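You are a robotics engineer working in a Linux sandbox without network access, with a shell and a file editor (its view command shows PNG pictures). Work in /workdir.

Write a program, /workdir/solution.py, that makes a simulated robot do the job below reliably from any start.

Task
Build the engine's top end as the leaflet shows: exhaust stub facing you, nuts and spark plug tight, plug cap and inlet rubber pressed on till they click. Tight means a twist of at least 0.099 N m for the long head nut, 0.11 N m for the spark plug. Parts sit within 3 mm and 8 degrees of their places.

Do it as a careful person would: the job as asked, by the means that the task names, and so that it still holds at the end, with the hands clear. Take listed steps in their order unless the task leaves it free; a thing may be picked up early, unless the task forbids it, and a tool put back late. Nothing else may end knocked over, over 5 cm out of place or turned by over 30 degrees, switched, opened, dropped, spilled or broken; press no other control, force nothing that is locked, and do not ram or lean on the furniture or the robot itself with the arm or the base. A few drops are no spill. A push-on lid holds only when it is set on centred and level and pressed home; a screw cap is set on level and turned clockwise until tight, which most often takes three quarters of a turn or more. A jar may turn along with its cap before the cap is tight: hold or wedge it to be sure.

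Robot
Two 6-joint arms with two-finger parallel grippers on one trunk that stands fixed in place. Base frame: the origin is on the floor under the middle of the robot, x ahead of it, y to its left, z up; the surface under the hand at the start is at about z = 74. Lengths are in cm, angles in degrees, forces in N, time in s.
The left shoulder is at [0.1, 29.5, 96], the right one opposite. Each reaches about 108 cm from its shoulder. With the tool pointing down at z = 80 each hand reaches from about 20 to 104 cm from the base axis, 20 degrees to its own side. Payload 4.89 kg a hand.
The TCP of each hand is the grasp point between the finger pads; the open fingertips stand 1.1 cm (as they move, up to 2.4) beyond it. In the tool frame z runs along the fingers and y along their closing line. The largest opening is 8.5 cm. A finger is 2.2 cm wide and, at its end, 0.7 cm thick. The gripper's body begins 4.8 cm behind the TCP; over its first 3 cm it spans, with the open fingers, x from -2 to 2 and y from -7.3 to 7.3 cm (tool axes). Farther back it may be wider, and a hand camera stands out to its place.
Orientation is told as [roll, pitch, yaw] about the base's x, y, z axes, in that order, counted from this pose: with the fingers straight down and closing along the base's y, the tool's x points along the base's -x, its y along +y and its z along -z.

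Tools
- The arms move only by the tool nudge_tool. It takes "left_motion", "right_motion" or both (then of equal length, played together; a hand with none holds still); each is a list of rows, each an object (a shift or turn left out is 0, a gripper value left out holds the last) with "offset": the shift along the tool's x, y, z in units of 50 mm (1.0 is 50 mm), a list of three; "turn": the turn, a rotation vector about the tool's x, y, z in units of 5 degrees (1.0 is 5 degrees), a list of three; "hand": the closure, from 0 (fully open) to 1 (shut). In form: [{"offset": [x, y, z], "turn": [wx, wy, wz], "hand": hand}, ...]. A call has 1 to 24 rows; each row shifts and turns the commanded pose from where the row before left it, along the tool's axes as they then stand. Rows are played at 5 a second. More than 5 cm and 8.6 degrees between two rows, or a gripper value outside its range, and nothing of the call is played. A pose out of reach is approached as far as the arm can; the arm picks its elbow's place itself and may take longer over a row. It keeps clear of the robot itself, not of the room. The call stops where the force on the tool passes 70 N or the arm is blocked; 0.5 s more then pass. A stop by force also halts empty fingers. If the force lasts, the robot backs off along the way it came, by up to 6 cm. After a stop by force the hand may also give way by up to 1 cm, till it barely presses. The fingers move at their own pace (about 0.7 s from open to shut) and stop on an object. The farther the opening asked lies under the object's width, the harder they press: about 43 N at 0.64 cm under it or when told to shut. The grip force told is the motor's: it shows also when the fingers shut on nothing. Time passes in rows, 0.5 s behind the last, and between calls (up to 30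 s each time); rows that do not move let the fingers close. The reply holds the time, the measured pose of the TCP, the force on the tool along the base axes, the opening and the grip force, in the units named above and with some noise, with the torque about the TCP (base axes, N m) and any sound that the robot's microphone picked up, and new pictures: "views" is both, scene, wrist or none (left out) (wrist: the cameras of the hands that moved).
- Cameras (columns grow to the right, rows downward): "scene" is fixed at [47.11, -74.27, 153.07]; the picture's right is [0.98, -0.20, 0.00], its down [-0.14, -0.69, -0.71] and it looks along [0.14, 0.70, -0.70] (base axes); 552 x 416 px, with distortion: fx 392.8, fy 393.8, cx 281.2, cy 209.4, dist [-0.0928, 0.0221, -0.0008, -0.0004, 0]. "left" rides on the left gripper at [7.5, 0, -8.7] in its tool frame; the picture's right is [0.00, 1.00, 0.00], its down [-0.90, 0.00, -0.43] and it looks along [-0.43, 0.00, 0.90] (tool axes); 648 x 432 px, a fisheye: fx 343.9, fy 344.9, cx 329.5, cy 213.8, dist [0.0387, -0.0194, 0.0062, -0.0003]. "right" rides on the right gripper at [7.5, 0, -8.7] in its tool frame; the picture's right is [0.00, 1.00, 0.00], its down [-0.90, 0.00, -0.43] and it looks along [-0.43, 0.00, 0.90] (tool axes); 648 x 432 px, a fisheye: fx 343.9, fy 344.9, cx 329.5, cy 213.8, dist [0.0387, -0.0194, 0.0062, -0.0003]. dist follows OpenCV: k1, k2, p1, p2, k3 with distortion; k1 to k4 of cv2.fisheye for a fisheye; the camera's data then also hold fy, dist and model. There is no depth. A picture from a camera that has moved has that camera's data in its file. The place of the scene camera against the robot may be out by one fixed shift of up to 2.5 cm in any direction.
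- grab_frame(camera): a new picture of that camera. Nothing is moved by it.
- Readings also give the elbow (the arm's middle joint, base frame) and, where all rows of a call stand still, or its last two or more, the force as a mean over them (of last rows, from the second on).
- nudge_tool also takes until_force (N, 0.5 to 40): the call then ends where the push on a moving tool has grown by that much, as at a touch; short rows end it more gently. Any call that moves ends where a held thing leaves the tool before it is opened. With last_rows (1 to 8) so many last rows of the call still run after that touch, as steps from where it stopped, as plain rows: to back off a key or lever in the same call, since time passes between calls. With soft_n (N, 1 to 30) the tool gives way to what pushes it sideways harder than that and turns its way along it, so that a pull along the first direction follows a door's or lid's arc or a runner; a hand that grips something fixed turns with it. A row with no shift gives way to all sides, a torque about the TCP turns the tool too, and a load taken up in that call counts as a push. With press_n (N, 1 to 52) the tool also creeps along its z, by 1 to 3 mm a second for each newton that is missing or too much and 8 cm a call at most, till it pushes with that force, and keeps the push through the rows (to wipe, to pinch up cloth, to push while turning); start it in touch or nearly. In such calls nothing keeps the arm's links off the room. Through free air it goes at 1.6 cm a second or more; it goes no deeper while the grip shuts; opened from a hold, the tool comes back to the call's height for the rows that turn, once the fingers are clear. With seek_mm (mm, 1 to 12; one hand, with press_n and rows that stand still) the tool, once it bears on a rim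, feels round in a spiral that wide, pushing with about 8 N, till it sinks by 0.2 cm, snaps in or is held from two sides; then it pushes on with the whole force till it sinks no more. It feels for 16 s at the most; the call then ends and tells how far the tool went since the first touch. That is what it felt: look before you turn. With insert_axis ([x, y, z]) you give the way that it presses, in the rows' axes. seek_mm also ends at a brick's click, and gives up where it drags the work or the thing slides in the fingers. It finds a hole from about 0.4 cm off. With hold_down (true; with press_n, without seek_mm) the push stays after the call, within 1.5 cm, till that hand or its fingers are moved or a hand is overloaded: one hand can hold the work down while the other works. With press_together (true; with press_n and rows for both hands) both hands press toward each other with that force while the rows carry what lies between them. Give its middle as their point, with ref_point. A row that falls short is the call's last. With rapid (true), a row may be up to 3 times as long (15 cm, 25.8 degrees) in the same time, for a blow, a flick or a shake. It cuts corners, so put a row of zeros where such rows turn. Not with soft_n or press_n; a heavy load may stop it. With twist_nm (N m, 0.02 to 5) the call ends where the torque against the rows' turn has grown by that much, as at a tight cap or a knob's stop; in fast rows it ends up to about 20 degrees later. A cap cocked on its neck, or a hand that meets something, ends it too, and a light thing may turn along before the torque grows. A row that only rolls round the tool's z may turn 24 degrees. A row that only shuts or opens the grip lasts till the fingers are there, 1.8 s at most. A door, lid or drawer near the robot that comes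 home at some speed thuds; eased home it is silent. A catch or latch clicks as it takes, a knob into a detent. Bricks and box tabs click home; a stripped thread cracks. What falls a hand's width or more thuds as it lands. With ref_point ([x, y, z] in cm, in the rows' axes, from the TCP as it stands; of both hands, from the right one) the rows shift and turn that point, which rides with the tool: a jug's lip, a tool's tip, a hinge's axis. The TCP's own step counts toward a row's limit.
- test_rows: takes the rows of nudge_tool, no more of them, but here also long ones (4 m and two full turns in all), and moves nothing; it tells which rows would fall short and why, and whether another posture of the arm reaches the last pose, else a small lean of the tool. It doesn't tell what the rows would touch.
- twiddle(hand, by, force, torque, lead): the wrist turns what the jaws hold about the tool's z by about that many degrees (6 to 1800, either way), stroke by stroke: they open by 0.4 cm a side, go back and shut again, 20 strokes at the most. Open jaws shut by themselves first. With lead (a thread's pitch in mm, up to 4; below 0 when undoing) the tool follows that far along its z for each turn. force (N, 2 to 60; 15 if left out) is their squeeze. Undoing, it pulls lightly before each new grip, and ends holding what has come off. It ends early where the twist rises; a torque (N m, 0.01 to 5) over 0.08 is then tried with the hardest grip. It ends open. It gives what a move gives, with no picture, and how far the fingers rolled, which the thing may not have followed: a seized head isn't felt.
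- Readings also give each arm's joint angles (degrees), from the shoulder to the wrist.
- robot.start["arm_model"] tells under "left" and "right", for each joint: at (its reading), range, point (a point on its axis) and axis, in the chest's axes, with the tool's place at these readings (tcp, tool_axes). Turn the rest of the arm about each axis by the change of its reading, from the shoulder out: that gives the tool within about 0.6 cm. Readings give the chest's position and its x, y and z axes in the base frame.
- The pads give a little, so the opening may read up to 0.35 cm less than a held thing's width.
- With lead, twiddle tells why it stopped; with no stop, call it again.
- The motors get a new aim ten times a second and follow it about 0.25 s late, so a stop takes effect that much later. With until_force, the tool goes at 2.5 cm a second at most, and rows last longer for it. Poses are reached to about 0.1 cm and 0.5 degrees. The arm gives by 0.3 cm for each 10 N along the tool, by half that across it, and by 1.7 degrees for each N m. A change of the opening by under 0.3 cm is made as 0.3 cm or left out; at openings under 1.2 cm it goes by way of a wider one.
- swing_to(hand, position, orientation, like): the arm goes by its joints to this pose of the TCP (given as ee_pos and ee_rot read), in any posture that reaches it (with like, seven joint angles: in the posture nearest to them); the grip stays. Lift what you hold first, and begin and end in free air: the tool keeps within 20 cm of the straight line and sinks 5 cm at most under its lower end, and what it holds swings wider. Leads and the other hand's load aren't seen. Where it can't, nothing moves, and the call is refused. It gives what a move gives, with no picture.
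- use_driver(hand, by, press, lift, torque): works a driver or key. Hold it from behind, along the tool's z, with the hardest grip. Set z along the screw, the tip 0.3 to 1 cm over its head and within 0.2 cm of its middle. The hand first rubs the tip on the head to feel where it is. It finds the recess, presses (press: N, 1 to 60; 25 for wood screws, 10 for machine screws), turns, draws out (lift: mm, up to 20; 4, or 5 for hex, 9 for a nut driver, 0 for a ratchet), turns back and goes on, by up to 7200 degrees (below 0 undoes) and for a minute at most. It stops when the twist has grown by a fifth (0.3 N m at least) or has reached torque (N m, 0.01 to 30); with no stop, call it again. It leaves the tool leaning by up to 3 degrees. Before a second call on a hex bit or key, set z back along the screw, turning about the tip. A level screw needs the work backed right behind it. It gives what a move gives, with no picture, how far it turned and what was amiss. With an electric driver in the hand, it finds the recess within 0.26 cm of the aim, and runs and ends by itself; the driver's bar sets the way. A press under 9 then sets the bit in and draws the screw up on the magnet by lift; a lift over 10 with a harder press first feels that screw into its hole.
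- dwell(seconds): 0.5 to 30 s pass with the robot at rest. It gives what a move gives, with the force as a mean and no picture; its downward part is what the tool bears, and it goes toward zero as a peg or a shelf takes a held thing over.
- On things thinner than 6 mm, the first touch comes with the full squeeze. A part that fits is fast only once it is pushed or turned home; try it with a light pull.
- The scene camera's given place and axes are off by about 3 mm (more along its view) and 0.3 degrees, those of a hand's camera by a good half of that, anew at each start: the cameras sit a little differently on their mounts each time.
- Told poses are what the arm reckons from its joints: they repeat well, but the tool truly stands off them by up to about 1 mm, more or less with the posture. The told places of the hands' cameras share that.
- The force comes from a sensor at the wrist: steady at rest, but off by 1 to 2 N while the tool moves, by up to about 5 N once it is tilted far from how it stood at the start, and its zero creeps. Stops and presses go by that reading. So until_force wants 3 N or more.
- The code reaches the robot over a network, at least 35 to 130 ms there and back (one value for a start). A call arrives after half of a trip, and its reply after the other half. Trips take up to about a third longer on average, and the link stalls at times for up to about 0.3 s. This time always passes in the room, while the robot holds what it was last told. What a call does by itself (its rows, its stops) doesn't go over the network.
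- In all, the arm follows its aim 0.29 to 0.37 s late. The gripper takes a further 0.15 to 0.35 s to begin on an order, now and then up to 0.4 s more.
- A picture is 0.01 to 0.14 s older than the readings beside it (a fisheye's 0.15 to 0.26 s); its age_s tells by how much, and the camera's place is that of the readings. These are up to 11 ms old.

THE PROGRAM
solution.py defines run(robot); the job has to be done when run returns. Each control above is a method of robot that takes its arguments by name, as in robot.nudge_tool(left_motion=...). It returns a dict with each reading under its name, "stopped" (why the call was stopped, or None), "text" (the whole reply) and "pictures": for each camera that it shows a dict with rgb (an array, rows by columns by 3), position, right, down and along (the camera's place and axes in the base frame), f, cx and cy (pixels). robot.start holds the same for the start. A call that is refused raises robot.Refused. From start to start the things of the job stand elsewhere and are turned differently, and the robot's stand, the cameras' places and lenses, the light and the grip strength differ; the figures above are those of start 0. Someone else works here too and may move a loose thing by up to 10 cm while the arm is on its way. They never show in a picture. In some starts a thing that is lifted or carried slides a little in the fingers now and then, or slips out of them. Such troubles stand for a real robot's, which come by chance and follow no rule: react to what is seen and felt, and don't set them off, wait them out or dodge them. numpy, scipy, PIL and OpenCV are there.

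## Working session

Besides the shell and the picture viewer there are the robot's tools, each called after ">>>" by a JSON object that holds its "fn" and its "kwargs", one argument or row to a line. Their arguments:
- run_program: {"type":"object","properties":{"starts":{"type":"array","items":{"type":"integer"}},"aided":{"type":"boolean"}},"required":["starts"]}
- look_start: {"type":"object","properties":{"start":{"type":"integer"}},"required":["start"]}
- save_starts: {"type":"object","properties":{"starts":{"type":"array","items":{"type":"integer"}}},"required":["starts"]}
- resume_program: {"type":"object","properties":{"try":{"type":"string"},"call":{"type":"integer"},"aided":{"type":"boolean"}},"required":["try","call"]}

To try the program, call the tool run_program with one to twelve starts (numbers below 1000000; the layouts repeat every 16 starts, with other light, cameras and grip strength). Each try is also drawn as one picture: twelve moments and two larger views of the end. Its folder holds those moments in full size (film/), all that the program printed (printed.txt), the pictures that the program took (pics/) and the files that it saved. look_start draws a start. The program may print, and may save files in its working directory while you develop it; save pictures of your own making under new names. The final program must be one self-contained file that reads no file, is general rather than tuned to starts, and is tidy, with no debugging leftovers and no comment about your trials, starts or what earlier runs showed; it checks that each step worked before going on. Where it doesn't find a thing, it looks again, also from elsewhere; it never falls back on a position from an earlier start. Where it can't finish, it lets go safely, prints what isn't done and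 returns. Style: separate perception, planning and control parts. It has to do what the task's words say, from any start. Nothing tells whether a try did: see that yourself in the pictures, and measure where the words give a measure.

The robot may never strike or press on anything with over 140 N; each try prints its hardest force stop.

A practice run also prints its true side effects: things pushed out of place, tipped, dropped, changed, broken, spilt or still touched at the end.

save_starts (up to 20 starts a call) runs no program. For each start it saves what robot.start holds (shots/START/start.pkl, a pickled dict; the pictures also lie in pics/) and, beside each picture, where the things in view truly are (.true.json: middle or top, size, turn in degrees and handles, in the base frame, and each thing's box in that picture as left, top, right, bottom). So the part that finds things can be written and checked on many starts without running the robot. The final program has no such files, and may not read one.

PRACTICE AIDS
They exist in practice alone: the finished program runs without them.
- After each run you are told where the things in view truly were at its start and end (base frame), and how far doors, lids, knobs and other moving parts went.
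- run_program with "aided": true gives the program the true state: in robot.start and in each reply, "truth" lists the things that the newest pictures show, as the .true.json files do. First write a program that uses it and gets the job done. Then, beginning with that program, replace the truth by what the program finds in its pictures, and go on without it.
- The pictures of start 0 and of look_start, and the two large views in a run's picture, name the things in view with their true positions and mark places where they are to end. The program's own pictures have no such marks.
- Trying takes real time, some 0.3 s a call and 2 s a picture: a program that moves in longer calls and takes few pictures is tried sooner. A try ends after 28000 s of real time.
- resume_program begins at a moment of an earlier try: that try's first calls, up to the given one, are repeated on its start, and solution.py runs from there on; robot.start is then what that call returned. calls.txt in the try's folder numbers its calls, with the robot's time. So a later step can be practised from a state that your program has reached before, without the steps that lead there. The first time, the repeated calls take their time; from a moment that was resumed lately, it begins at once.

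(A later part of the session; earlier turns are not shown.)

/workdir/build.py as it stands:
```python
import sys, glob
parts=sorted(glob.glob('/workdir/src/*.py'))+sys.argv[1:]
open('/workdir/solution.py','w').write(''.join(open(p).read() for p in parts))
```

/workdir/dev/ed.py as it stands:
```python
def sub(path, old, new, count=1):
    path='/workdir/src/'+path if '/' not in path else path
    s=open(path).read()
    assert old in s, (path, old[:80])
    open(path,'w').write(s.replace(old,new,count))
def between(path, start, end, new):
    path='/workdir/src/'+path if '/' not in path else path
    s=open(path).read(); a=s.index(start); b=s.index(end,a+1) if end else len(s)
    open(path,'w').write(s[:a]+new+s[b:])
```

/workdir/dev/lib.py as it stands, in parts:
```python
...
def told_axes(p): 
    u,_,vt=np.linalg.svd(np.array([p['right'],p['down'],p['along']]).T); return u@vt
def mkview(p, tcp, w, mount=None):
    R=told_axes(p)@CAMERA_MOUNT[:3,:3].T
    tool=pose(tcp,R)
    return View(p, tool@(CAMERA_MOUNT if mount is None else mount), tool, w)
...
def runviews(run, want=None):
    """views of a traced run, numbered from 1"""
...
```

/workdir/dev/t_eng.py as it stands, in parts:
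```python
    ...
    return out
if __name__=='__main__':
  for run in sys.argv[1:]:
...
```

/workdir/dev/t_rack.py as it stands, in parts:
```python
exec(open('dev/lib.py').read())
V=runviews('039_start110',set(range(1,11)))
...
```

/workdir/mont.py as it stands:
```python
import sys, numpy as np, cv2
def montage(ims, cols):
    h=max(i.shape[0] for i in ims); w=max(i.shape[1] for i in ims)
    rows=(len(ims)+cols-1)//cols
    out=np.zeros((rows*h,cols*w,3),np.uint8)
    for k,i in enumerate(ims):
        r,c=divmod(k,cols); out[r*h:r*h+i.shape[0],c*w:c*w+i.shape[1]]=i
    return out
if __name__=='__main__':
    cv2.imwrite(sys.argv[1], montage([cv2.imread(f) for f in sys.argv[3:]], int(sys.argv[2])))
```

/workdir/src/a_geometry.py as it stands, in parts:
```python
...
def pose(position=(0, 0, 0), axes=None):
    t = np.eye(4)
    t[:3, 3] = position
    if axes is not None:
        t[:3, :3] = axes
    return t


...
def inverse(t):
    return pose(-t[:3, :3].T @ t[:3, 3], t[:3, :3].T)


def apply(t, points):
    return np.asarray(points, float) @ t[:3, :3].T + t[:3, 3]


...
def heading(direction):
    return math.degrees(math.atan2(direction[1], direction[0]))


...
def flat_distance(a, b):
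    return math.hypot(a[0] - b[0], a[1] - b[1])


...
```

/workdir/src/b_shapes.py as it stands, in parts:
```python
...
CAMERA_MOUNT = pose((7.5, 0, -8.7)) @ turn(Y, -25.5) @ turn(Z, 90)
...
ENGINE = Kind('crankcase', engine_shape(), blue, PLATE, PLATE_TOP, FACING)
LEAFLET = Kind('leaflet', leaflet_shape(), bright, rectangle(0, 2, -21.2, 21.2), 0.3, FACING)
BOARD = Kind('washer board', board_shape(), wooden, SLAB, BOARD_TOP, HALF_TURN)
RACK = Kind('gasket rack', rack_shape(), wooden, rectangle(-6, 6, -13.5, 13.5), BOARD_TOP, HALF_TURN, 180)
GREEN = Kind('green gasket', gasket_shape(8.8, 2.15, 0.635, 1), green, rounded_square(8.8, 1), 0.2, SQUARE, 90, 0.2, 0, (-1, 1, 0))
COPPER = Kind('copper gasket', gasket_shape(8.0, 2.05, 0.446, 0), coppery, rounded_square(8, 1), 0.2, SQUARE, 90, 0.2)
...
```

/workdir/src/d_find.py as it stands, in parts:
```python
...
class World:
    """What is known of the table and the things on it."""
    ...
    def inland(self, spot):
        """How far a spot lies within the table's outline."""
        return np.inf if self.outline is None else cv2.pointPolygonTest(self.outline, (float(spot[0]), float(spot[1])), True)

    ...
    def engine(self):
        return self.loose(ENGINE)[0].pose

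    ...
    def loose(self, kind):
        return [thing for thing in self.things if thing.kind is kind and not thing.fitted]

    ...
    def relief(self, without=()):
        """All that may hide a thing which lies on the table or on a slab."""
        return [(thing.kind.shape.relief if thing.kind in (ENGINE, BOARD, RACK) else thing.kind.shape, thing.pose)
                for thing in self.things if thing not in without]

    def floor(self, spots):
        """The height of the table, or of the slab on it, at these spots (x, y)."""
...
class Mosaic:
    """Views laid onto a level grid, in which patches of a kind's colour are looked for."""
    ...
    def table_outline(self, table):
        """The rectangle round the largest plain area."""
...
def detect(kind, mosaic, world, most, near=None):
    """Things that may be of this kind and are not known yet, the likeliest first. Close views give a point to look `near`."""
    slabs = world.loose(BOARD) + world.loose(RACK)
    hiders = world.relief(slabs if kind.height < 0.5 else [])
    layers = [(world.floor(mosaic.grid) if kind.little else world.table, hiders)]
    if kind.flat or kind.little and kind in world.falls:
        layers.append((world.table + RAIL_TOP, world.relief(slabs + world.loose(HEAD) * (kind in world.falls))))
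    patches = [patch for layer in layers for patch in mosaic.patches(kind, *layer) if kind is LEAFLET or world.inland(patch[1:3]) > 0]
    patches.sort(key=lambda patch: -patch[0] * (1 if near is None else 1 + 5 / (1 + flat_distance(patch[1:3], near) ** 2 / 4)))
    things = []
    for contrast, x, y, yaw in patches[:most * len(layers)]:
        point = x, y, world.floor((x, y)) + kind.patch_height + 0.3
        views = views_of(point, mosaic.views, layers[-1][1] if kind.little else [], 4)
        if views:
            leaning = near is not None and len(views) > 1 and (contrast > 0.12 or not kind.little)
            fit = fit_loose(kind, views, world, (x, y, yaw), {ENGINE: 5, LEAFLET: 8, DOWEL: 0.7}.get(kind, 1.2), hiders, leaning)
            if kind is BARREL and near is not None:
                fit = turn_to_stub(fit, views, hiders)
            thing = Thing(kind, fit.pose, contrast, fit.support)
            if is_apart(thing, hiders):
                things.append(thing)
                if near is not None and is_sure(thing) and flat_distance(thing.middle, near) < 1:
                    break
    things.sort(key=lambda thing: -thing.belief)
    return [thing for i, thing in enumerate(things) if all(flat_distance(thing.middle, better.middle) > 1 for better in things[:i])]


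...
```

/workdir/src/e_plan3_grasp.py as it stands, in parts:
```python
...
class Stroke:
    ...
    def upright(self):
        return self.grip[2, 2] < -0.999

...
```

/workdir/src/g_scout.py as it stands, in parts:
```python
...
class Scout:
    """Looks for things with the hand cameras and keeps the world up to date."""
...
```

View /workdir/v/a.png

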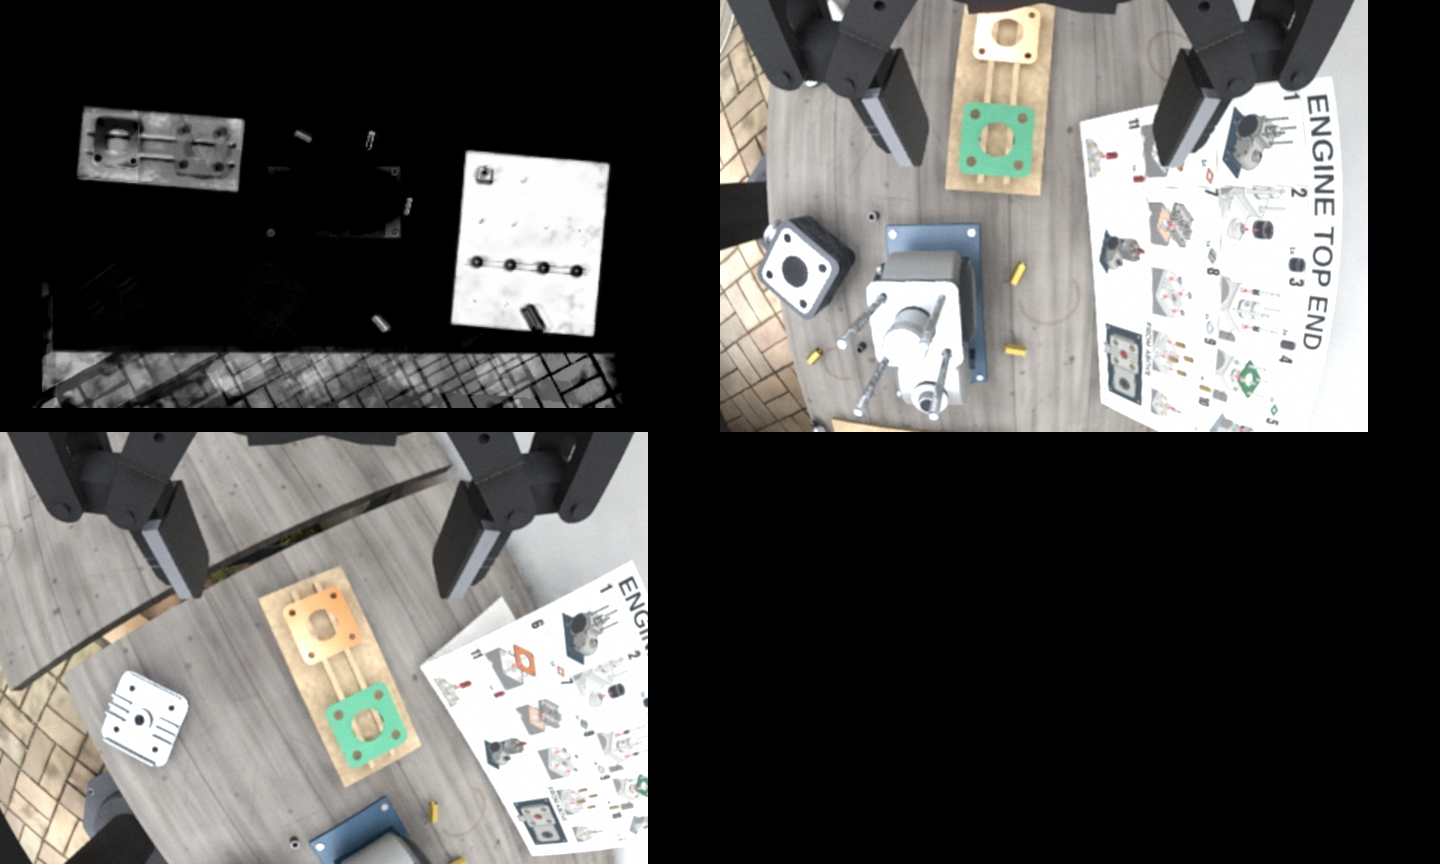

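```bash
cd /workdir; python3 - <<'E'
exec(open('dev/ed.py').read())
sub('src/d_find.py',
"""    patches = [patch for layer in layers for patch in mosaic.patches(kind, *layer) if kind is LEAFLET or world.inland(patch[1:3]) > 0]
""",
"""    patches = [patch for layer in layers for patch in mosaic.patches(kind, *layer) if kind is LEAFLET or world.inland(patch[1:3]) > 0]
    patches = [patch for patch in patches if kind.height or world.floor(patch[1:3]) == world.table]  # slabs do not overlap
""")
E
ls runs | tail -70 | tr '\n' ' '; echo; ls runs/*/views.pkl | tr '\n' ' '; nproc
cat > dev/t_rack2.py <<'E'
exec(open('dev/lib.py').read())
import multiprocessing as mp
def one(run):
    try:
        V=runviews(run,set(range(1,12)))
        w=V[11].world; views=[V[i] for i in range(1,11)]
        mid=w.engine[:3,3]
    except Exception as e: return run+' skip '+repr(e)
    world=World(74.0)
    m=Mosaic(views,*(mid[:2]+Scout.AREA),74.0)
    world.outline=m.table_outline(74.0)
    out=run
    for kind in (ENGINE,LEAFLET,BOARD,RACK):
        f=detect(kind,m,world,2)
        for t in f: t.pose=upright((*t.pose[:2,3],74.0),heading(t.pose[:3,0]))
        world.things+=f[:1]
        old=w.loose(kind)
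        out+=f' | {kind.name[:7]} '+' '.join(f'c{t.contrast:.2f}s{t.support:.2f}' for t in f)+(' d%.1f'%flat_distance(f[0].middle,old[0].middle) if f and old else ' NONE')
    r=world.loose(RACK)
    if r: out+=' | g '+str([np.round(apply(inverse(r[0].pose),w.loose(k)[0].middle)[:2],1) for k in (GREEN,COPPER) if w.loose(k)])
    return out
runs=[p.split('/')[-2] for p in sorted(glob.glob('/workdir/runs/0[23]*/views.pkl'))+sorted(glob.glob('/workdir/runs/040*/views.pkl'))]
with mp.Pool(4) as p:
    for s in p.imap(one,runs): print(s,flush=True)
E
timeout 550 python3 dev/t_rack2.py
```

```text
034_start35 034_start36 034_start37 034_start38 034_start40 034_start41 034_start43 034_start44 034_start45 035_start44 036_start44 037_start37 038_start33 038_start34 038_start36 038_start37 038_start40 038_start41 038_start44 038_start45 038_start48 038_start50 038_start51 038_start54 039_start101 039_start103 039_start105 039_start106 039_start107 039_start108 039_start109 039_start110 039_start111 039_start96 039_start97 039_start98 040_start200 040_start201 040_start202 040_start203 040_start204 040_start205 040_start206 040_start207 040_start208 040_start209 040_start210 040_start211 042_start205 043_start205 044_start205 045_start205 046_start205 048_start96 050_start205 051_start205 052_start205 053_start205 054_start212 054_start213 054_start214 054_start215 054_start216 054_start217 054_start218 054_start219 054_start220 054_start221 054_start222 054_start223 
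runs/018_start0/views.pkl runs/019_start3/views.pkl runs/019_start7/views.pkl runs/021_start32/views.pkl runs/021_start34/views.pkl runs/021_start35/views.pkl runs/021_start36/views.pkl runs/021_start38/views.pkl runs/021_start39/views.pkl runs/021_start40/views.pkl runs/021_start41/views.pkl runs/021_start42/views.pkl runs/021_start44/views.pkl runs/021_start45/views.pkl runs/021_start47/views.pkl runs/022_start36/views.pkl runs/023_start36/views.pkl runs/024_start36/views.pkl runs/025_start36/views.pkl runs/026_start36/views.pkl runs/028_start36/views.pkl runs/029_start37/views.pkl runs/029_start43/views.pkl runs/029_start46/views.pkl runs/029_start48/views.pkl runs/029_start49/views.pkl runs/029_start50/views.pkl runs/029_start52/views.pkl runs/029_start54/views.pkl runs/031_start46/views.pkl runs/032_start46/views.pkl runs/032_start48/views.pkl runs/033_start46/views.pkl runs/033_start48/views.pkl runs/034_start32/views.pkl runs/034_start33/views.pkl runs/034_start34/views.pkl runs/034_start35/views.pkl runs/034_start36/views.pkl runs/034_start37/views.pkl runs/034_start38/views.pkl runs/034_start40/views.pkl runs/034_start41/views.pkl runs/034_start43/views.pkl runs/034_start44/views.pkl runs/034_start45/views.pkl runs/038_start33/views.pkl runs/038_start34/views.pkl runs/038_start36/views.pkl runs/038_start37/views.pkl runs/038_start40/views.pkl runs/038_start41/views.pkl runs/038_start44/views.pkl runs/038_start45/views.pkl runs/038_start48/views.pkl runs/038_start50/views.pkl runs/038_start51/views.pkl runs/038_start54/views.pkl runs/039_start101/views.pkl runs/039_start103/views.pkl runs/039_start105/views.pkl runs/039_start106/views.pkl runs/039_start107/views.pkl runs/039_start108/views.pkl runs/039_start109/views.pkl runs/039_start110/views.pkl runs/039_start111/views.pkl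 runs/039_start96/views.pkl runs/039_start97/views.pkl runs/039_start98/views.pkl runs/048_start96/views.pkl runs/050_start205/views.pkl runs/051_start205/views.pkl runs/052_start205/views.pkl runs/053_start205/views.pkl 2
021_start32 | crankca c0.22s0.56 c0.16s0.19 d0.1 | leaflet c0.28s0.50 c0.07s0.12 d0.2 | washer  c0.77s0.87 c0.35s0.30 d0.1 | gasket  c0.65s0.38 d0.2 | g [array([-0. , -6.8]), array([-0. ,  7.2])]
021_start34 | crankca c0.22s0.42 c0.16s0.19 d0.2 | leaflet c0.29s0.67 c0.07s0.15 d0.1 | washer  c0.76s0.78 c0.38s0.42 d0.2 | gasket  c0.67s0.69 d0.2 | g [array([0.1, 7.1]), array([ 0.1, -6.9])]
021_start35 | crankca c0.20s0.37 d0.3 | leaflet c0.30s0.51 c0.11s0.15 d0.5 | washer  c0.71s0.41 c0.35s0.44 d0.3 | gasket  c0.64s0.76 d0.1 | g [array([ 0.1, -7. ]), array([0., 7.])]
021_start36 | crankca c0.25s0.66 c0.17s0.19 d0.1 | leaflet c0.22s0.62 c0.08s0.43 d0.1 | washer  c0.79s0.80 c0.37s0.41 d0.1 | gasket  c0.65s0.76 d0.1 | g [array([ 0.1, -7.1]), array([0.1, 6.9])]
021_start38 | crankca c0.22s0.52 c0.17s0.17 d0.2 | leaflet c0.22s0.70 c0.05s0.17 d0.2 | washer  c0.76s0.89 c0.30s0.26 d0.2 | gasket  c0.60s0.43 d0.2 | g [array([ 0.2, -7.1]), array([0.2, 6.8])]
021_start39 | crankca c0.23s0.52 d0.1 | leaflet c0.21s0.77 c0.06s0.35 d0.6 | washer  c0.77s0.80 c0.30s0.41 d0.1 | gasket  c0.59s0.45 d0.1 | g [array([0.1, 7. ]), array([ 0.1, -7. ])]
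021_start40 | crankca c0.25s0.56 d0.2 | leaflet c0.36s0.55 c0.13s0.35 d0.2 | washer  c0.77s0.94 c0.39s0.32 d0.0 | gasket  c0.67s0.44 d0.2 | g [array([0.2, 7. ]), array([ 0.1, -7. ])]
021_start41 | crankca c0.25s0.61 c0.20s0.17 d0.0 | leaflet c0.28s0.56 c0.09s0.13 d0.2 | washer  c0.78s0.87 c0.36s0.35 d0.1 | gasket  c0.68s0.63 d0.1 | g [array([-0.1,  7.1]), array([-0.1, -6.9])]
021_start42 | crankca c0.23s0.57 c0.16s0.23 d0.2 | leaflet c0.22s0.73 c0.07s0.14 d0.2 | washer  c0.77s0.75 c0.35s0.39 d0.1 | gasket  c0.66s0.62 d0.1 | g [array([-0.1, -6.9]), array([-0.1,  7.1])]
021_start44 | crankca c0.25s0.58 c0.16s0.29 d0.1 | leaflet c0.36s0.71 c0.07s0.14 d0.1 | washer  c0.71s0.72 c0.43s0.40 d0.2 | gasket  c0.73s0.75 d0.1 | g [array([-0.1, -7. ]), array([-0.1,  7. ])]
021_start45 | crankca c0.25s0.53 d0.1 | leaflet c0.36s0.83 c0.06s0.12 d0.2 | washer  c0.73s0.86 c0.36s0.26 d0.1 | gasket  c0.70s0.44 d0.2 | g [array([ 0.2, -7.2]), array([0.2, 6.8])]
021_start47 | crankca c0.21s0.46 c0.16s0.14 d0.1 | leaflet c0.25s0.58 c0.09s0.13 d0.1 | washer  c0.77s0.39 c0.36s0.37 d0.4 | gasket  c0.71s0.68 d0.0 | g [array([-0., -7.]), array([-0.1,  7. ])]
022_start36 | crankca  NONE | leaflet c0.19s0.75 c0.09s0.10 d14.7 | washer   NONE | gasket   NONE
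023_start36 | crankca  NONE | leaflet c0.18s0.91 c0.07s0.08 d14.9 | washer  c0.71s0.80 d0.2 | gasket   NONE
024_start36 | crankca  NONE | leaflet c0.07s0.71 c0.05s0.13 d16.4 | washer   NONE | gasket   NONE
025_start36 | crankca  NONE | leaflet c0.07s0.74 c0.05s0.13 d17.3 | washer   NONE | gasket   NONE
026_start36 | crankca  NONE | leaflet c0.14s0.00 d63.0 | washer   NONE | gasket  c0.11s0.34 d62.9 | g [array([-24.4, -51.3]), array([-11.6, -86.5])]
028_start36 | crankca  NONE | leaflet  NONE | washer   NONE | gasket   NONE
029_start37 | crankca c0.23s0.61 c0.18s0.19 d0.1 | leaflet c0.28s0.57 c0.07s0.23 d0.2 | washer  c0.76s0.70 c0.35s0.32 d0.1 | gasket  c0.64s0.57 d0.1 | g [array([ 0., -7.]), array([0., 7.])]
029_start43 | crankca c0.24s0.50 c0.20s0.18 d0.2 | leaflet c0.35s0.58 c0.08s0.15 d0.1 | washer  c0.76s0.77 c0.36s0.35 d0.3 | gasket  c0.68s0.45 d0.2 | g [array([-0.2, -6.9]), array([-0.2,  7.1])]
029_start46 | crankca c0.18s0.42 c0.16s0.16 d0.3 | leaflet c0.26s0.63 c0.07s0.11 d0.2 | washer  c0.77s0.54 c0.33s0.22 d0.3 | gasket  c0.55s0.48 d0.4 | g [array([-0.2,  6.7]), array([-0.2, -7.3])]
029_start48 | crankca c0.20s0.56 c0.15s0.19 d0.1 | leaflet c0.21s0.65 c0.07s0.17 d0.1 | washer  c0.76s0.50 c0.28s0.37 d0.3 | gasket  c0.51s0.64 d0.1 | g [array([-0. , -7.1]), array([-0. ,  6.9])]
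029_start49 | crankca c0.24s0.56 d0.3 | leaflet c0.30s0.65 c0.12s0.25 d0.1 | washer  c0.77s0.62 c0.33s0.42 d0.2 | gasket  c0.66s0.54 d0.2 | g [array([-0.1,  7.2]), array([-0. , -6.7])]
029_start50 | crankca c0.24s0.53 c0.17s0.21 d0.2 | leaflet c0.29s0.44 c0.08s0.11 d0.2 | washer  c0.75s0.52 c0.39s0.43 d0.4 | gasket  c0.69s0.60 d0.1 | g [array([-0.,  7.]), array([-0. , -7.1])]
029_start52 | crankca c0.25s0.64 c0.17s0.18 d0.2 | leaflet c0.26s0.71 c0.08s0.08 d0.1 | washer  c0.80s0.90 c0.37s0.51 d0.2 | gasket  c0.64s0.71 d0.1 | g [array([ 0.1, -6.9]), array([0.1, 7.1])]
029_start54 | crankca c0.25s0.65 c0.17s0.14 d0.1 | leaflet c0.22s0.67 c0.05s0.09 d0.1 | washer  c0.75s0.92 c0.31s0.36 d0.0 | gasket  c0.61s0.75 d0.1 | g [array([ 0.2, -7. ]), array([0.1, 7. ])]
031_start46 | crankca c0.18s0.45 d0.3 | leaflet c0.26s0.55 c0.07s0.17 d0.2 | washer  c0.77s0.58 c0.32s0.24 d0.3 | gasket  c0.54s0.37 d0.3 | g [array([0.1, 6.7]), array([-0.2, -7.3])]
032_start46 | crankca c0.18s0.42 d0.3 | leaflet c0.26s0.59 c0.07s0.15 d0.2 | washer  c0.77s0.52 c0.32s0.21 d0.2 | gasket  c0.54s0.30 d0.4 | g [array([0.2, 6.7]), array([ 0.2, -7.3])]
032_start48 | crankca c0.20s0.55 c0.15s0.19 d0.1 | leaflet c0.21s0.64 c0.06s0.20 d0.1 | washer  c0.76s0.48 c0.28s0.36 d0.3 | gasket  c0.51s0.65 d0.1 | g [array([-0. , -7.1]), array([-0. ,  6.9])]
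033_start46 | crankca c0.18s0.44 d0.3 | leaflet c0.26s0.65 c0.07s0.15 d0.2 | washer  c0.77s0.55 c0.32s0.23 d0.2 | gasket  c0.55s0.49 d0.4 | g [array([-0.3,  6.7]), array([-0.3, -7.3])]
033_start48 | crankca c0.20s0.57 c0.15s0.18 d0.1 | leaflet c0.21s0.66 c0.06s0.20 d0.1 | washer  c0.76s0.47 c0.28s0.36 d0.3 | gasket  c0.51s0.64 d0.1 | g [array([-0. , -7.1]), array([-0. ,  6.9])]
034_start32 | crankca c0.22s0.54 c0.16s0.21 d0.1 | leaflet c0.28s0.58 c0.07s0.10 d0.4 | washer  c0.77s0.86 c0.35s0.29 d0.1 | gasket  c0.66s0.39 d0.2 | g [array([ 0. , -6.9]), array([-0. ,  7.1])]
034_start33 | crankca c0.23s0.61 d0.0 | leaflet c0.35s0.65 c0.14s0.29 d0.4 | washer  c0.78s0.76 c0.34s0.39 d0.1 | gasket  c0.69s0.74 d0.1 | g [array([0. , 6.9]), array([ 0.1, -7.1])]
034_start34 | crankca c0.22s0.44 c0.16s0.18 d0.2 | leaflet c0.29s0.67 c0.07s0.10 d0.1 | washer  c0.76s0.77 c0.37s0.42 d0.2 | gasket  c0.67s0.69 d0.2 | g [array([0.1, 7.1]), array([ 0.1, -6.9])]
034_start35 | crankca c0.20s0.36 d0.3 | leaflet c0.30s0.57 c0.11s0.13 d0.4 | washer  c0.71s0.46 c0.35s0.45 d0.3 | gasket  c0.64s0.76 d0.1 | g [array([ 0.1, -7. ]), array([0., 7.])]
034_start36 | crankca c0.25s0.62 c0.17s0.19 d0.1 | leaflet c0.22s0.60 c0.08s0.42 d0.0 | washer  c0.79s0.81 c0.37s0.41 d0.0 | gasket  c0.65s0.77 d0.1 | g [array([ 0.1, -7.1]), array([0.1, 6.9])]
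034_start37 | crankca c0.22s0.58 c0.19s0.19 d0.3 | leaflet c0.28s0.57 c0.07s0.24 d0.1 | washer  c0.76s0.73 c0.35s0.32 d0.1 | gasket  c0.65s0.57 d0.1 | g [array([ 0.1, -7. ]), array([0.1, 6.9])]
034_start38 | crankca c0.22s0.56 c0.17s0.17 d0.2 | leaflet c0.22s0.68 c0.05s0.18 d0.2 | washer  c0.75s0.89 c0.30s0.27 d0.2 | gasket  c0.60s0.45 d0.2 | g [array([ 0.2, -7.2]), array([0.2, 6.8])]
034_start40 | crankca c0.25s0.57 d0.1 | leaflet c0.35s0.59 c0.12s0.35 d0.2 | washer  c0.77s0.94 c0.40s0.32 d0.0 | gasket  c0.67s0.48 d0.2 | g [array([0.2, 7.1]), array([ 0.1, -6.9])]
034_start41 | crankca c0.25s0.58 c0.20s0.17 d0.0 | leaflet c0.28s0.57 c0.09s0.14 d0.2 | washer  c0.78s0.87 c0.36s0.35 d0.1 | gasket  c0.68s0.63 d0.1 | g [array([-0.1,  7.1]), array([-0.1, -6.9])]
034_start43 | crankca c0.24s0.51 c0.20s0.17 d0.2 | leaflet c0.35s0.50 c0.08s0.14 d0.1 | washer  c0.76s0.71 c0.36s0.34 d0.2 | gasket  c0.68s0.46 d0.2 | g [array([-0.2, -6.9]), array([-0.2,  7.1])]
034_start44 | crankca c0.25s0.56 c0.16s0.22 d0.1 | leaflet c0.36s0.72 c0.07s0.11 d0.0 | washer  c0.71s0.76 c0.43s0.38 d0.3 | gasket  c0.73s0.74 d0.1 | g [array([-0.1, -7. ]), array([-0.1,  7. ])]
034_start45 | crankca c0.25s0.53 d0.1 | leaflet c0.35s0.83 c0.06s0.14 d0.2 | washer  c0.73s0.87 c0.36s0.26 d0.1 | gasket  c0.70s0.46 d0.2 | g [array([ 0.2, -7.2]), array([0.2, 6.8])]
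038_start33 | crankca c0.24s0.61 d0.0 | leaflet c0.34s0.66 c0.14s0.28 d0.4 | washer  c0.78s0.78 c0.34s0.39 d0.1 | gasket  c0.69s0.74 d0.1 | g [array([0. , 6.9]), array([ 0.1, -7.1])]
038_start34 | crankca c0.22s0.44 c0.16s0.18 d0.3 | leaflet c0.29s0.67 c0.07s0.16 d0.1 | washer  c0.76s0.77 c0.37s0.43 d0.2 | gasket  c0.67s0.65 d0.2 | g [array([0.1, 7. ]), array([ 0.1, -7. ])]
038_start36 | crankca c0.24s0.68 c0.16s0.20 d0.1 | leaflet c0.19s0.62 c0.08s0.41 d0.1 | washer  c0.78s0.82 c0.35s0.41 d0.1 | gasket  c0.62s0.77 d0.1 | g [array([ 0.1, -7.1]), array([0. , 6.9])]
038_start37 | crankca c0.23s0.61 c0.19s0.19 d0.1 | leaflet c0.28s0.58 c0.07s0.22 d0.1 | washer  c0.76s0.69 c0.35s0.32 d0.2 | gasket  c0.65s0.57 d0.1 | g [array([ 0.1, -7. ]), array([0. , 6.9])]
038_start40 | crankca c0.25s0.55 d0.2 | leaflet c0.36s0.58 c0.12s0.34 d0.2 | washer  c0.77s0.93 c0.39s0.36 d0.1 | gasket  c0.67s0.45 d0.2 | g [array([0.2, 7. ]), array([ 0.2, -7. ])]
038_start41 | crankca c0.25s0.60 c0.20s0.14 d0.0 | leaflet c0.28s0.57 c0.09s0.13 d0.3 | washer  c0.78s0.88 c0.36s0.36 d0.0 | gasket  c0.67s0.62 d0.1 | g [array([-0.1,  7.1]), array([-0.1, -6.9])]
038_start44 | crankca c0.25s0.55 c0.16s0.29 d0.1 | leaflet c0.36s0.71 c0.07s0.12 d0.1 | washer  c0.71s0.76 c0.43s0.39 d0.3 | gasket  c0.73s0.74 d0.1 | g [array([-0.1, -7. ]), array([-0.1,  7. ])]
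038_start45 | crankca c0.25s0.53 d0.1 | leaflet c0.36s0.84 c0.06s0.18 d0.2 | washer  c0.73s0.85 c0.36s0.25 d0.1 | gasket  c0.70s0.44 d0.2 | g [array([ 0.2, -7.1]), array([0.2, 6.9])]
038_start48 | crankca c0.20s0.58 c0.15s0.17 d0.1 | leaflet c0.21s0.67 c0.06s0.22 d0.1 | washer  c0.76s0.48 c0.28s0.37 d0.3 | gasket  c0.51s0.64 d0.1 | g [array([-0. , -7.1]), array([-0. ,  6.9])]
038_start50 | crankca c0.24s0.51 c0.17s0.21 d0.2 | leaflet c0.29s0.47 c0.08s0.10 d0.2 | washer  c0.75s0.52 c0.39s0.43 d0.4 | gasket  c0.69s0.60 d0.1 | g [array([-0. ,  6.9]), array([-0. , -7.1])]
038_start51 | crankca c0.23s0.57 d0.2 | leaflet c0.33s0.60 c0.12s0.10 d0.2 | washer  c0.74s0.89 c0.36s0.35 d0.1 | gasket  c0.66s0.48 d0.3 | g [array([-0.1, -7.3]), array([-0.1,  6.7])]
038_start54 | crankca c0.25s0.66 c0.17s0.14 d0.1 | leaflet c0.22s0.72 c0.05s0.09 d0.1 | washer  c0.75s0.92 c0.31s0.36 d0.0 | gasket  c0.62s0.75 d0.1 | g [array([ 0.1, -7. ]), array([0.1, 7. ])]
039_start101 | crankca c0.23s0.50 c0.19s0.17 d0.2 | leaflet c0.22s0.72 c0.05s0.21 d0.1 | washer  c0.75s0.63 c0.33s0.39 d0.3 | gasket  c0.62s0.59 d0.1 | g [array([ 0.1, -7. ]), array([0.1, 7. ])]
039_start103 | crankca c0.22s0.42 d0.2 | leaflet c0.29s0.55 c0.08s0.14 d0.4 | washer  c0.77s0.69 c0.36s0.28 d0.3 | gasket  c0.66s0.49 d0.3 | g [array([0.3, 7. ]), array([ 0.3, -7. ])]
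039_start105 | crankca c0.20s0.48 c0.20s0.16 d0.2 | leaflet c0.29s0.69 c0.10s0.12 d0.4 | washer  c0.77s0.61 c0.36s0.26 d0.1 | gasket  c0.68s0.43 d0.2 | g [array([0.1, 6.9]), array([ 0.2, -7.1])]
039_start106 | crankca c0.25s0.55 c0.16s0.20 d0.2 | leaflet c0.21s0.51 c0.06s0.55 d0.1 | washer  c0.76s0.84 c0.34s0.40 d0.1 | gasket  c0.66s0.69 d0.2 | g [array([-0. , -7.2]), array([-0.1,  6.8])]
039_start107 | crankca c0.25s0.60 c0.21s0.17 d0.0 | leaflet c0.35s0.60 c0.08s0.15 d0.0 | washer  c0.76s0.94 c0.36s0.34 d0.1 | gasket  c0.69s0.71 d0.1 | g [array([-0.1, -6.9]), array([-0.1,  7.1])]
039_start108 | crankca c0.24s0.63 c0.15s0.23 d0.1 | leaflet c0.32s0.66 c0.08s0.16 d0.1 | washer  c0.72s0.65 c0.39s0.38 d0.2 | gasket  c0.67s0.60 d0.1 | g [array([-0.1, -6.9]), array([-0.1,  7.1])]
039_start109 | crankca c0.25s0.46 d0.4 | leaflet c0.34s0.47 c0.07s0.17 d0.4 | washer  c0.73s0.70 c0.35s0.36 d0.2 | gasket  c0.67s0.74 d0.1 | g [array([-0. , -7.1]), array([-0.1,  7. ])]
039_start110 | crankca c0.20s0.54 d0.2 | leaflet c0.16s0.72 c0.07s0.55 d0.4 | washer  c0.77s0.74 c0.20s0.36 d0.1 | gasket  c0.36s0.51 d64.2 | g [array([0.3, 6.8]), array([ 0.3, -7.2])]
039_start111 | crankca c0.25s0.53 c0.16s0.21 d0.2 | leaflet c0.30s0.70 c0.08s0.12 d0.1 | washer  c0.77s0.70 c0.33s0.35 d0.2 | gasket  c0.67s0.63 d0.0 | g [array([-0., -7.]), array([0., 7.])]
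039_start96 | crankca c0.23s0.48 c0.16s0.18 d0.2 | leaflet c0.24s0.65 c0.07s0.19 d0.1 | washer  c0.77s0.75 c0.30s0.34 d0.1 | gasket  c0.56s0.63 d0.2 | g [array([ 0.2, -6.9]), array([0.2, 7.1])]
039_start97 | crankca c0.25s0.54 d0.2 | leaflet c0.34s0.58 c0.13s0.27 d0.3 | washer  c0.75s0.62 c0.33s0.38 d0.3 | gasket  c0.66s0.46 d0.2 | g [array([-0.1,  6.9]), array([-0.1, -7.1])]
039_start98 | crankca c0.23s0.59 c0.16s0.23 d0.3 | leaflet c0.24s0.62 c0.07s0.17 d0.0 | washer  c0.74s0.65 c0.36s0.35 d0.3 | gasket  c0.64s0.43 d0.2 | g [array([0.1, 6.8]), array([ 0.1, -7.1])]
```

```bash
cd /workdir; ls runs/054_start222 runs/054_start222/pics | head -40; ls runs/054_start222/pics | wc -l; cat runs/054_start222/pics/$(ls runs/054_start222/pics | grep json | sed -n 5p); head -40 runs/054_start222/calls.txt | cut -c1-150; cat dev/mkresume.py; sed -n 1,110p src/f_control.py
```

```text
runs/054_start222:
calls.txt
film
film.png
pics
printed.txt
solution.py

runs/054_start222/pics:
000_left.json
000_left.png
000_right.json
000_right.png
000_scene.json
000_scene.png
002_left.json
002_left.png
004_right.json
004_right.png
009_left.json
009_left.png
013_left.json
013_left.png
017_left.json
017_left.png
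021_left.json
021_left.png
026_right.json
026_right.png
030_right.json
030_right.png
034_right.json
034_right.png
037_right.json
037_right.png
041_right.json
041_right.png
045_right.json
045_right.png
049_right.json
500
{"position": [41.11, -40.13, 124.86], "right": [-0.0009, 1.0, -0.0012], "down": [0.9023, 0.0012, 0.431], "along": [0.431, -0.0007, -0.9023], "f": 343.9, "cx": 329.5, "cy": 213.8, "fy": 344.9, "dist": [0.0387, -0.0194, 0.0062, -0.0003], "model": "fisheye", "age_s": 0.241}1 1.1 s dwell
2 1.1 s grab_frame
3 2.2 s dwell
4 2.3 s grab_frame
5 4.6 s nudge_tool
6 7.1 s nudge_tool
7 8.1 s dwell
8 8.2 s grab_frame
9 12.7 s nudge_tool
10 13.8 s dwell
11 13.8 s grab_frame
12 18.0 s nudge_tool
13 19.0 s dwell
14 19.1 s grab_frame
15 22.8 s nudge_tool
16 23.8 s dwell
17 23.9 s grab_frame
18 26.9 s nudge_tool
19 30.5 s nudge_tool
20 31.6 s dwell
21 31.6 s grab_frame
22 37.1 s nudge_tool
23 38.1 s dwell
24 38.2 s grab_frame
25 41.5 s nudge_tool
26 42.5 s dwell
27 42.6 s grab_frame
28 45.6 s nudge_tool
29 46.7 s dwell
30 46.8 s grab_frame
31 81.3 s nudge_tool
32 82.4 s dwell
33 82.4 s grab_frame
34 86.6 s nudge_tool
35 87.7 s dwell
36 87.7 s grab_frame
37 95.0 s nudge_tool
38 96.1 s dwell
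39 96.1 s grab_frame
40 97.5 s nudge_tool
"""mkresume.py RUN VIEW script.py : builds solution.py that goes on from that view's grab_frame call"""
exec(open('/workdir/dev/lib.py').read())
import os, base64, subprocess
run, n, script = sys.argv[1], int(sys.argv[2]), sys.argv[3]
folder = glob.glob(f'/workdir/runs/{run}*')[0]; s = int(folder.split('start')[1])
V = runviews(run); total = len(V); V = {k: v for k, v in V.items() if k <= n}
grabs = [l.split()[0] for l in open(folder + '/calls.txt') if 'grab_frame' in l][-total:]
st = pickle.load(open(f'/workdir/shots/{s}/start.pkl', 'rb'))
v = V[n]
mounts = {w.side: (inverse(w.tool) @ w.camera).tolist() for w in V.values()}
first = runviews([r for r in sorted(os.listdir('/workdir/runs')) if r.endswith('start%d' % s) and os.path.exists('/workdir/runs/%s/views.pkl' % r)][0], set(range(1, 60)))
mounts = {**{w.side: (inverse(w.tool) @ w.camera).tolist() for w in list(first.values())[10:]}, **mounts}
middle = v.world.engine[:3, 3]
outline = Mosaic(list(first.values())[:10], *(middle[:2] + Scout.AREA), 74.0).table_outline(74.0); print('outline', outline.round(0).tolist())
state = dict(outline=outline, start={k: st[k] for k in ('arm_model', 'chest position', 'chest axes')}, mounts=mounts, side=v.side,
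             things=[(t.kind.name, t.pose.tolist(), t.fitted) for t in v.world.things], load=v.load and (v.load[0].name, v.load[1].tolist()))
open('/workdir/dev/_state.py', 'w').write('\nSTATE = %r\n' % json.loads(json.dumps(state, default=lambda a: np.asarray(a).tolist())) + '''
def resumed(robot):
    robot.start.update(STATE['start']); job = _S['job'] = Job(robot); kinds = {k.name: k for k in STOCK}
    job.world.things = [Thing(kinds[k], np.array(p), 0.5, 0.8, f) for k, p, f in STATE['things']]
    for arm in job.crew.arms: arm.mount = np.array(STATE['mounts'][arm.side])
    job.scout.surveys = 1; job.world.outline = np.array(STATE['outline'], np.float32)
    for t in job.world.things:
        if t.fitted: job.steps.pop(0)
    return job, job.crew.arms[STATE['side'] == 'right']
def truth(name):
    return [t for t in _S['truth'] if name in t['name']]
_call2 = Link.call
def call2(self, name, **kw):
    r = _call2(self, name, **kw)
    if r.get('truth'): _S['truth'] = r['truth']['things'] if isinstance(r['truth'], dict) else r['truth']
    return r
Link.call = call2
''')
subprocess.run(['python3', '/workdir/build.py', '/workdir/dev/trace.py', '/workdir/dev/_state.py', script])
print('resume', folder.split('/')[-1], 'call', grabs[n - 1])


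# ======================================================================================
# Control: the link to the robot, one arm with its gripper and camera, and both arms
# ======================================================================================

class Setback(Exception):
    """A step did not go as it was meant to."""


class DeadEnd(Setback):
    """A step is not worth trying again."""


class Missing(Exception):
    """A part that was let go in its place is not there."""


class Link:
    """Calls the robot, keeps its newest readings and notes when it hears a click."""

    def __init__(self, robot):
        self.robot, self.readings, self.clicked = robot, dict(robot.start), False

    def call(self, name, **arguments):
        try:
            reply = getattr(self.robot, name)(**arguments)
        except self.robot.Refused as refusal:
            raise Setback(f'{name} was refused: {refusal}') from None
        self.readings.update(reply)
        heard = ' '.join(line for line in reply['text'].splitlines() if line.startswith('heard'))
        self.clicked |= 'snap' in heard or 'click' in heard
        return reply


@dataclass
class Load:
    kind: Kind
    grip: Grip            # how and where it was taken
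    hold: np.ndarray      # its pose in the tool frame
    width: float
    support: float = 0.0  # the share of its edges that were last seen in that pose


class Arm:
    ROWS = 24

    def __init__(self, link, side):
        self.link, self.side = link, side
        start = link.readings
        chest = pose(start['chest position'], np.array(start['chest axes']).T)
        self.kinematics = Kinematics(start['arm_model'][side], chest)
        shoulder = self.kinematics.points[0]
        self.parked = self.kinematics.solve(pose(shoulder * [1, 1.1, 1] + (38, 0, 16)) @ DOWN)[0]
        self.mount = CAMERA_MOUNT
        self.aim = self.tool
        self.load = None

    def reading(self, name):
        return np.array(self.link.readings[f'{self.side}_{name}'], float)

    @property
    def tool(self):
        spin = Rotation.from_euler('xyz', self.reading('ee_rot'), degrees=True).as_matrix()
        return pose(self.reading('ee_pos'), spin) @ DOWN

    @property
    def joints(self):
        return self.reading('joint angles')[self.kinematics.real]

    @property
    def width(self):
        return float(self.reading('width'))

    @property
    def force(self):
        return self.reading('contact_force')

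    @property
    def leans(self):
        """Whether the last reply told that a link of the arm bore on something."""
        return 'leant on' in self.link.readings['text']

    def grips(self, width, widest=0.0):
        """Whether the jaws bear on something about this wide, or up to `widest`."""
        play = 0.33 + 0.04 * width
        return width - play < self.width < max(width, widest) + play and self.reading('grasp_force') > 0.5

    @staticmethod
    def closure(width):
        return float(np.interp(width, [0, 0.83, 1.73, 2.52, 4.25, 6.44, 8.53], [1, 0.9, 0.8, 0.7, 0.5, 0.25, 0]))

    @staticmethod
    def row(start, end):
        step = inverse(start) @ end
        spin = Rotation.from_matrix(step[:3, :3]).as_rotvec(degrees=True)
        return {'offset': (step[:3, 3] / 5).round(8).tolist(), 'turn': (spin / 5).round(8).tolist()}

    def rows(self, tools):
        return [self.row(start, end) for start, end in zip([self.aim, *tools], tools)]

    def play(self, rows, **options):
        """Plays rows until they are through or the robot stops; gives the last reply."""
        reply = None
        for first in range(0, len(rows), self.ROWS):
            batch = rows[first:first + self.ROWS]
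            reply = self.link.call('nudge_tool', **{f'{self.side}_motion': batch}, **options)
            for row in batch:
                spin = Rotation.from_rotvec(5 * np.array(row.get('turn', (0, 0, 0))), degrees=True).as_matrix()
                self.aim = self.aim @ pose(5 * np.array(row.get('offset', (0, 0, 0))), spin)
```

```bash
cd /workdir; cat > dev/t_rack3.py <<'E'
exec(open('dev/lib.py').read())
import multiprocessing as mp
def picviews(run,count=10):
    fs=[f for f in sorted(glob.glob(f'/workdir/runs/{run}/pics/*.json')) if '/000_' not in f and 'true' not in f][:count]
    out=[]
    for f in fs:
        p=json.load(open(f)); p['rgb']=cv2.imread(f[:-5]+'.png')[...,::-1].copy()
        R=told_axes(p)@CAMERA_MOUNT[:3,:3].T
        v=mkview(p,np.array(p['position'])-R@CAMERA_MOUNT[:3,3],8.53); v.side=f.split('_')[-1][:-5]; out.append(v)
    return out
def one(run):
    views=picviews(run)
    world=World(74.0)
    mid=np.array([68.,0,74])
    e=detect(ENGINE,Mosaic(views[:2],mid[:2]-33,mid[:2]+33,74.),world,1)
    if e and e[0].belief>0.05: mid=e[0].pose[:3,3]
    m=Mosaic(views,*(mid[:2]+Scout.AREA),74.0)
    world.outline=m.table_outline(74.0)
    out=run
    for kind in (ENGINE,LEAFLET,BOARD,RACK,GREEN,COPPER):
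        if kind is RACK:
            P=sorted([p for p in m.patches(RACK,74.0,world.relief(world.loose(BOARD))) if world.inland(p[1:3])>0],key=lambda p:-p[0])
            out+=' P '+' '.join('%.2f%s'%(p[0],'B' if world.floor(p[1:3])>74 else '') for p in P[:4])
        f=detect(kind,m,world,2)
        if not kind.height:
            for t in f: t.pose=upright((*t.pose[:2,3],74.0),heading(t.pose[:3,0]))
        world.things+=f[:1]
        out+=f' | {kind.name[:4]} '+' '.join(f'{t.belief:.2f}' for t in f)
    r=world.loose(RACK)
    if r: out+=' | g '+str([np.round(apply(inverse(r[0].pose),w.middle)[:2],1).tolist() for k in (GREEN,COPPER) for w in world.loose(k)])
    return out
if __name__=='__main__':
    runs=[p.split('/')[-1] for p in sorted(glob.glob('/workdir/runs/040*'))+sorted(glob.glob('/workdir/runs/054*'))]
    with mp.Pool(2) as p:
        for s in p.imap(one,runs): print(s,flush=True)
E
timeout 550 python3 dev/t_rack3.py
```

```text
040_start200 | cran 0.10 | leaf 0.26 0.04 | wash 0.63 0.15 P 0.68 0.48B 0.42B | gask 0.37 | gree 0.42 | copp 0.47 | g [[-0.1, 6.9], [-0.2, -7.2]]
040_start201 | cran 0.14 0.03 | leaf 0.18 0.02 | wash 0.53 0.15 P 0.69 0.44B 0.41B | gask 0.50 | gree 0.44 | copp 0.32 | g [[-0.0, 6.9], [-0.0, -7.0]]
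040_start202 | cran 0.14 0.02 | leaf 0.14 0.01 | wash 0.65 0.10 P 0.68 0.43B 0.37B | gask 0.38 | gree 0.34 | copp 0.25 | g [[-0.0, -6.8], [0.0, 7.3]]
040_start203 | cran 0.12 0.04 | leaf 0.21 0.01 | wash 0.48 0.12 P 0.68 0.43B 0.41B | gask 0.34 | gree 0.41 | copp 0.37 | g [[-0.0, -7.0], [-0.1, 7.0]]
040_start204 | cran 0.13 0.03 | leaf 0.20 0.01 | wash 0.58 0.15 P 0.67 0.44B 0.37B | gask 0.39 | gree 0.37 | copp 0.25 | g [[0.0, -6.9], [-0.0, 7.0]]
040_start205 | cran 0.16 | leaf 0.22 0.01 | wash 0.65 0.09 P 0.70 0.42B | gask 0.34 | gree 0.42 | copp 0.34 | g [[0.1, -7.0], [0.0, 6.9]]
040_start206 | cran 0.09 | leaf 0.09 0.01 | wash 0.56 0.06 P 0.44B 0.37B 0.37 | gask 0.23 | gree 0.45 | copp 0.24 0.01 | g [[-0.0, 7.0], [-0.3, -7.1]]
040_start207 | cran 0.11 | leaf 0.12 0.01 | wash 0.50 0.10 P 0.70 0.43B 0.40B | gask 0.36 | gree 0.34 | copp 0.20 0.01 | g [[-0.1, -7.0], [0.2, 7.0]]
040_start208 | cran 0.12 0.02 | leaf 0.12 0.01 | wash 0.48 0.11 P 0.57 0.40B 0.40B | gask 0.39 | gree 0.47 | copp 0.26 | g [[0.0, -7.0], [-0.0, 7.0]]
040_start209 | cran 0.12 | leaf 0.13 0.03 | wash 0.39 0.14 P 0.66 0.42B 0.40B | gask 0.48 | gree 0.50 | copp 0.27 | g [[-0.0, 7.0], [-0.0, -7.0]]
040_start210 | cran 0.14 0.03 | leaf 0.12 0.01 | wash 0.53 0.16 P 0.70 0.42B 0.40B | gask 0.44 | gree 0.38 | copp 0.44 | g [[-0.2, 6.9], [-0.0, -7.0]]
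040_start211 | cran 0.13 | leaf 0.20 0.02 | wash 0.62 0.17 P 0.67 0.42B 0.38B | gask 0.50 | gree 0.52 | copp 0.45 | g [[-0.0, -7.0], [0.0, 7.0]]
054_start212 | cran 0.10 0.03 | leaf 0.06 0.01 | wash 0.45 0.14 P 0.61 0.42B 0.41B | gask 0.44 | gree 0.50 | copp 0.37 | g [[-0.0, -7.0], [0.0, 7.0]]
054_start213 | cran 0.12 0.04 | leaf 0.17 0.03 | wash 0.52 0.15 P 0.60 0.42B 0.39B | gask 0.36 | gree 0.41 | copp 0.24 0.01 0.01 | g [[0.2, -6.9], [0.1, 6.9]]
054_start214 | cran 0.12 0.03 | leaf 0.12 0.01 | wash 0.65 0.11 P 0.72 0.43B 0.43B | gask 0.31 | gree 0.38 | copp 0.32 | g [[0.0, -7.0], [-0.4, 7.2]]
054_start215 | cran 0.11 | leaf 0.17 0.01 | wash 0.66 0.10 P 0.71 0.44B 0.43B | gask 0.25 | gree 0.40 | copp 0.37 | g [[0.0, 7.0], [0.0, -7.0]]
054_start216 | cran 0.16 | leaf 0.17 0.01 | wash 0.67 0.18 P 0.67 0.48B 0.43B | gask 0.49 | gree 0.41 | copp 0.41 | g [[-0.0, 7.0], [-0.0, -7.0]]
054_start217 | cran 0.15 0.03 | leaf 0.13 0.01 | wash 0.68 0.08 P 0.69 0.44B 0.41B | gask 0.47 | gree 0.39 | copp 0.28 0.01 0.01 | g [[-0.0, 7.0], [-0.0, -7.0]]
054_start218 | cran 0.11 0.03 | leaf 0.13 0.03 | wash 0.59 0.12 P 0.66 0.43B 0.40B | gask 0.34 | gree 0.32 | copp 0.12 | g [[0.0, -7.0], [-0.0, 7.2]]
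054_start219 | cran 0.12 0.03 | leaf 0.13 0.01 | wash 0.53 0.13 P 0.67 0.43B 0.40B | gask 0.47 | gree 0.38 | copp 0.27 | g [[0.0, -7.0], [0.0, 7.1]]
054_start220 | cran 0.15 0.04 | leaf 0.23 0.01 | wash 0.66 0.15 P 0.64 0.43B 0.37B | gask 0.48 | gree 0.56 | copp 0.46 0.00 | g [[-0.0, -7.0], [-0.0, 7.0]]
054_start221 | cran 0.09 | leaf 0.30 0.01 | wash 0.38 0.09 P 0.66 0.42B | gask 0.28 | gree 0.29 | copp 0.18 0.01 0.01 | g [[0.3, -7.5], [0.0, 7.0]]
054_start222 | cran 0.12 | leaf 0.16 0.01 | wash 0.73 0.09 P 0.53 0.44B 0.39B | gask 0.21 | gree 0.36 | copp 0.27 0.01 | g [[-0.0, 7.0], [-0.2, -7.3]]
054_start223 | cran 0.13 | leaf 0.14 0.01 | wash 0.56 0.13 P 0.70 0.43B 0.42B | gask 0.52 | gree 0.46 | copp 0.52 | g [[-0.0, -7.0], [-0.0, 7.0]]
```

```bash
cd /workdir; cat runs/054_start222/printed.txt | cut -c1-220 | head -60; cat runs/040_start206/printed.txt | cut -c1-220 | head -40
```

```text
Trying again: the dowel is not where it seemed to be.
Trying again: the dowel is not where it seemed to be.
Trying again: the dowel is not where it seemed to be.
Trying again: the dowel is not where it seemed to be.
Trying again: the dowel is not where it seemed to be.
Trying again: the fingers missed the green gasket.
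Trying again: the fingers missed the green gasket.
Trying again: the fingers missed the green gasket.
Trying again: the fingers missed the green gasket.
Trying again: the fingers missed the green gasket.
Trying again: the fingers missed the green gasket.
Trying again: the fingers missed the green gasket.
Trying again: the fingers missed the green gasket.
Trying again: the green gasket cannot be taken there.
Trying again: the fingers missed the green gasket.
Trying again: the fingers missed the copper gasket.
Trying again: the head slipped out.
Trying again: the right arm did not get through (stopped in row 24 (right hand): the held thing left the tool; the commanded pose is now the measured one).
Trying again: the fingers missed the washer.
Trying again: the right arm did not get through (stopped in row 7 (right hand): the held thing left the tool; the commanded pose is now the measured one).
Trying again: the head nut slipped out.
The top end is built.
Trying again: the fingers missed the green gasket.
Trying again: the fingers missed the green gasket.
Trying again: the fingers missed the copper gasket.
Trying again: the fingers missed the copper gasket.
Trying again: the fingers missed the head nut.
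The top end is built.
```

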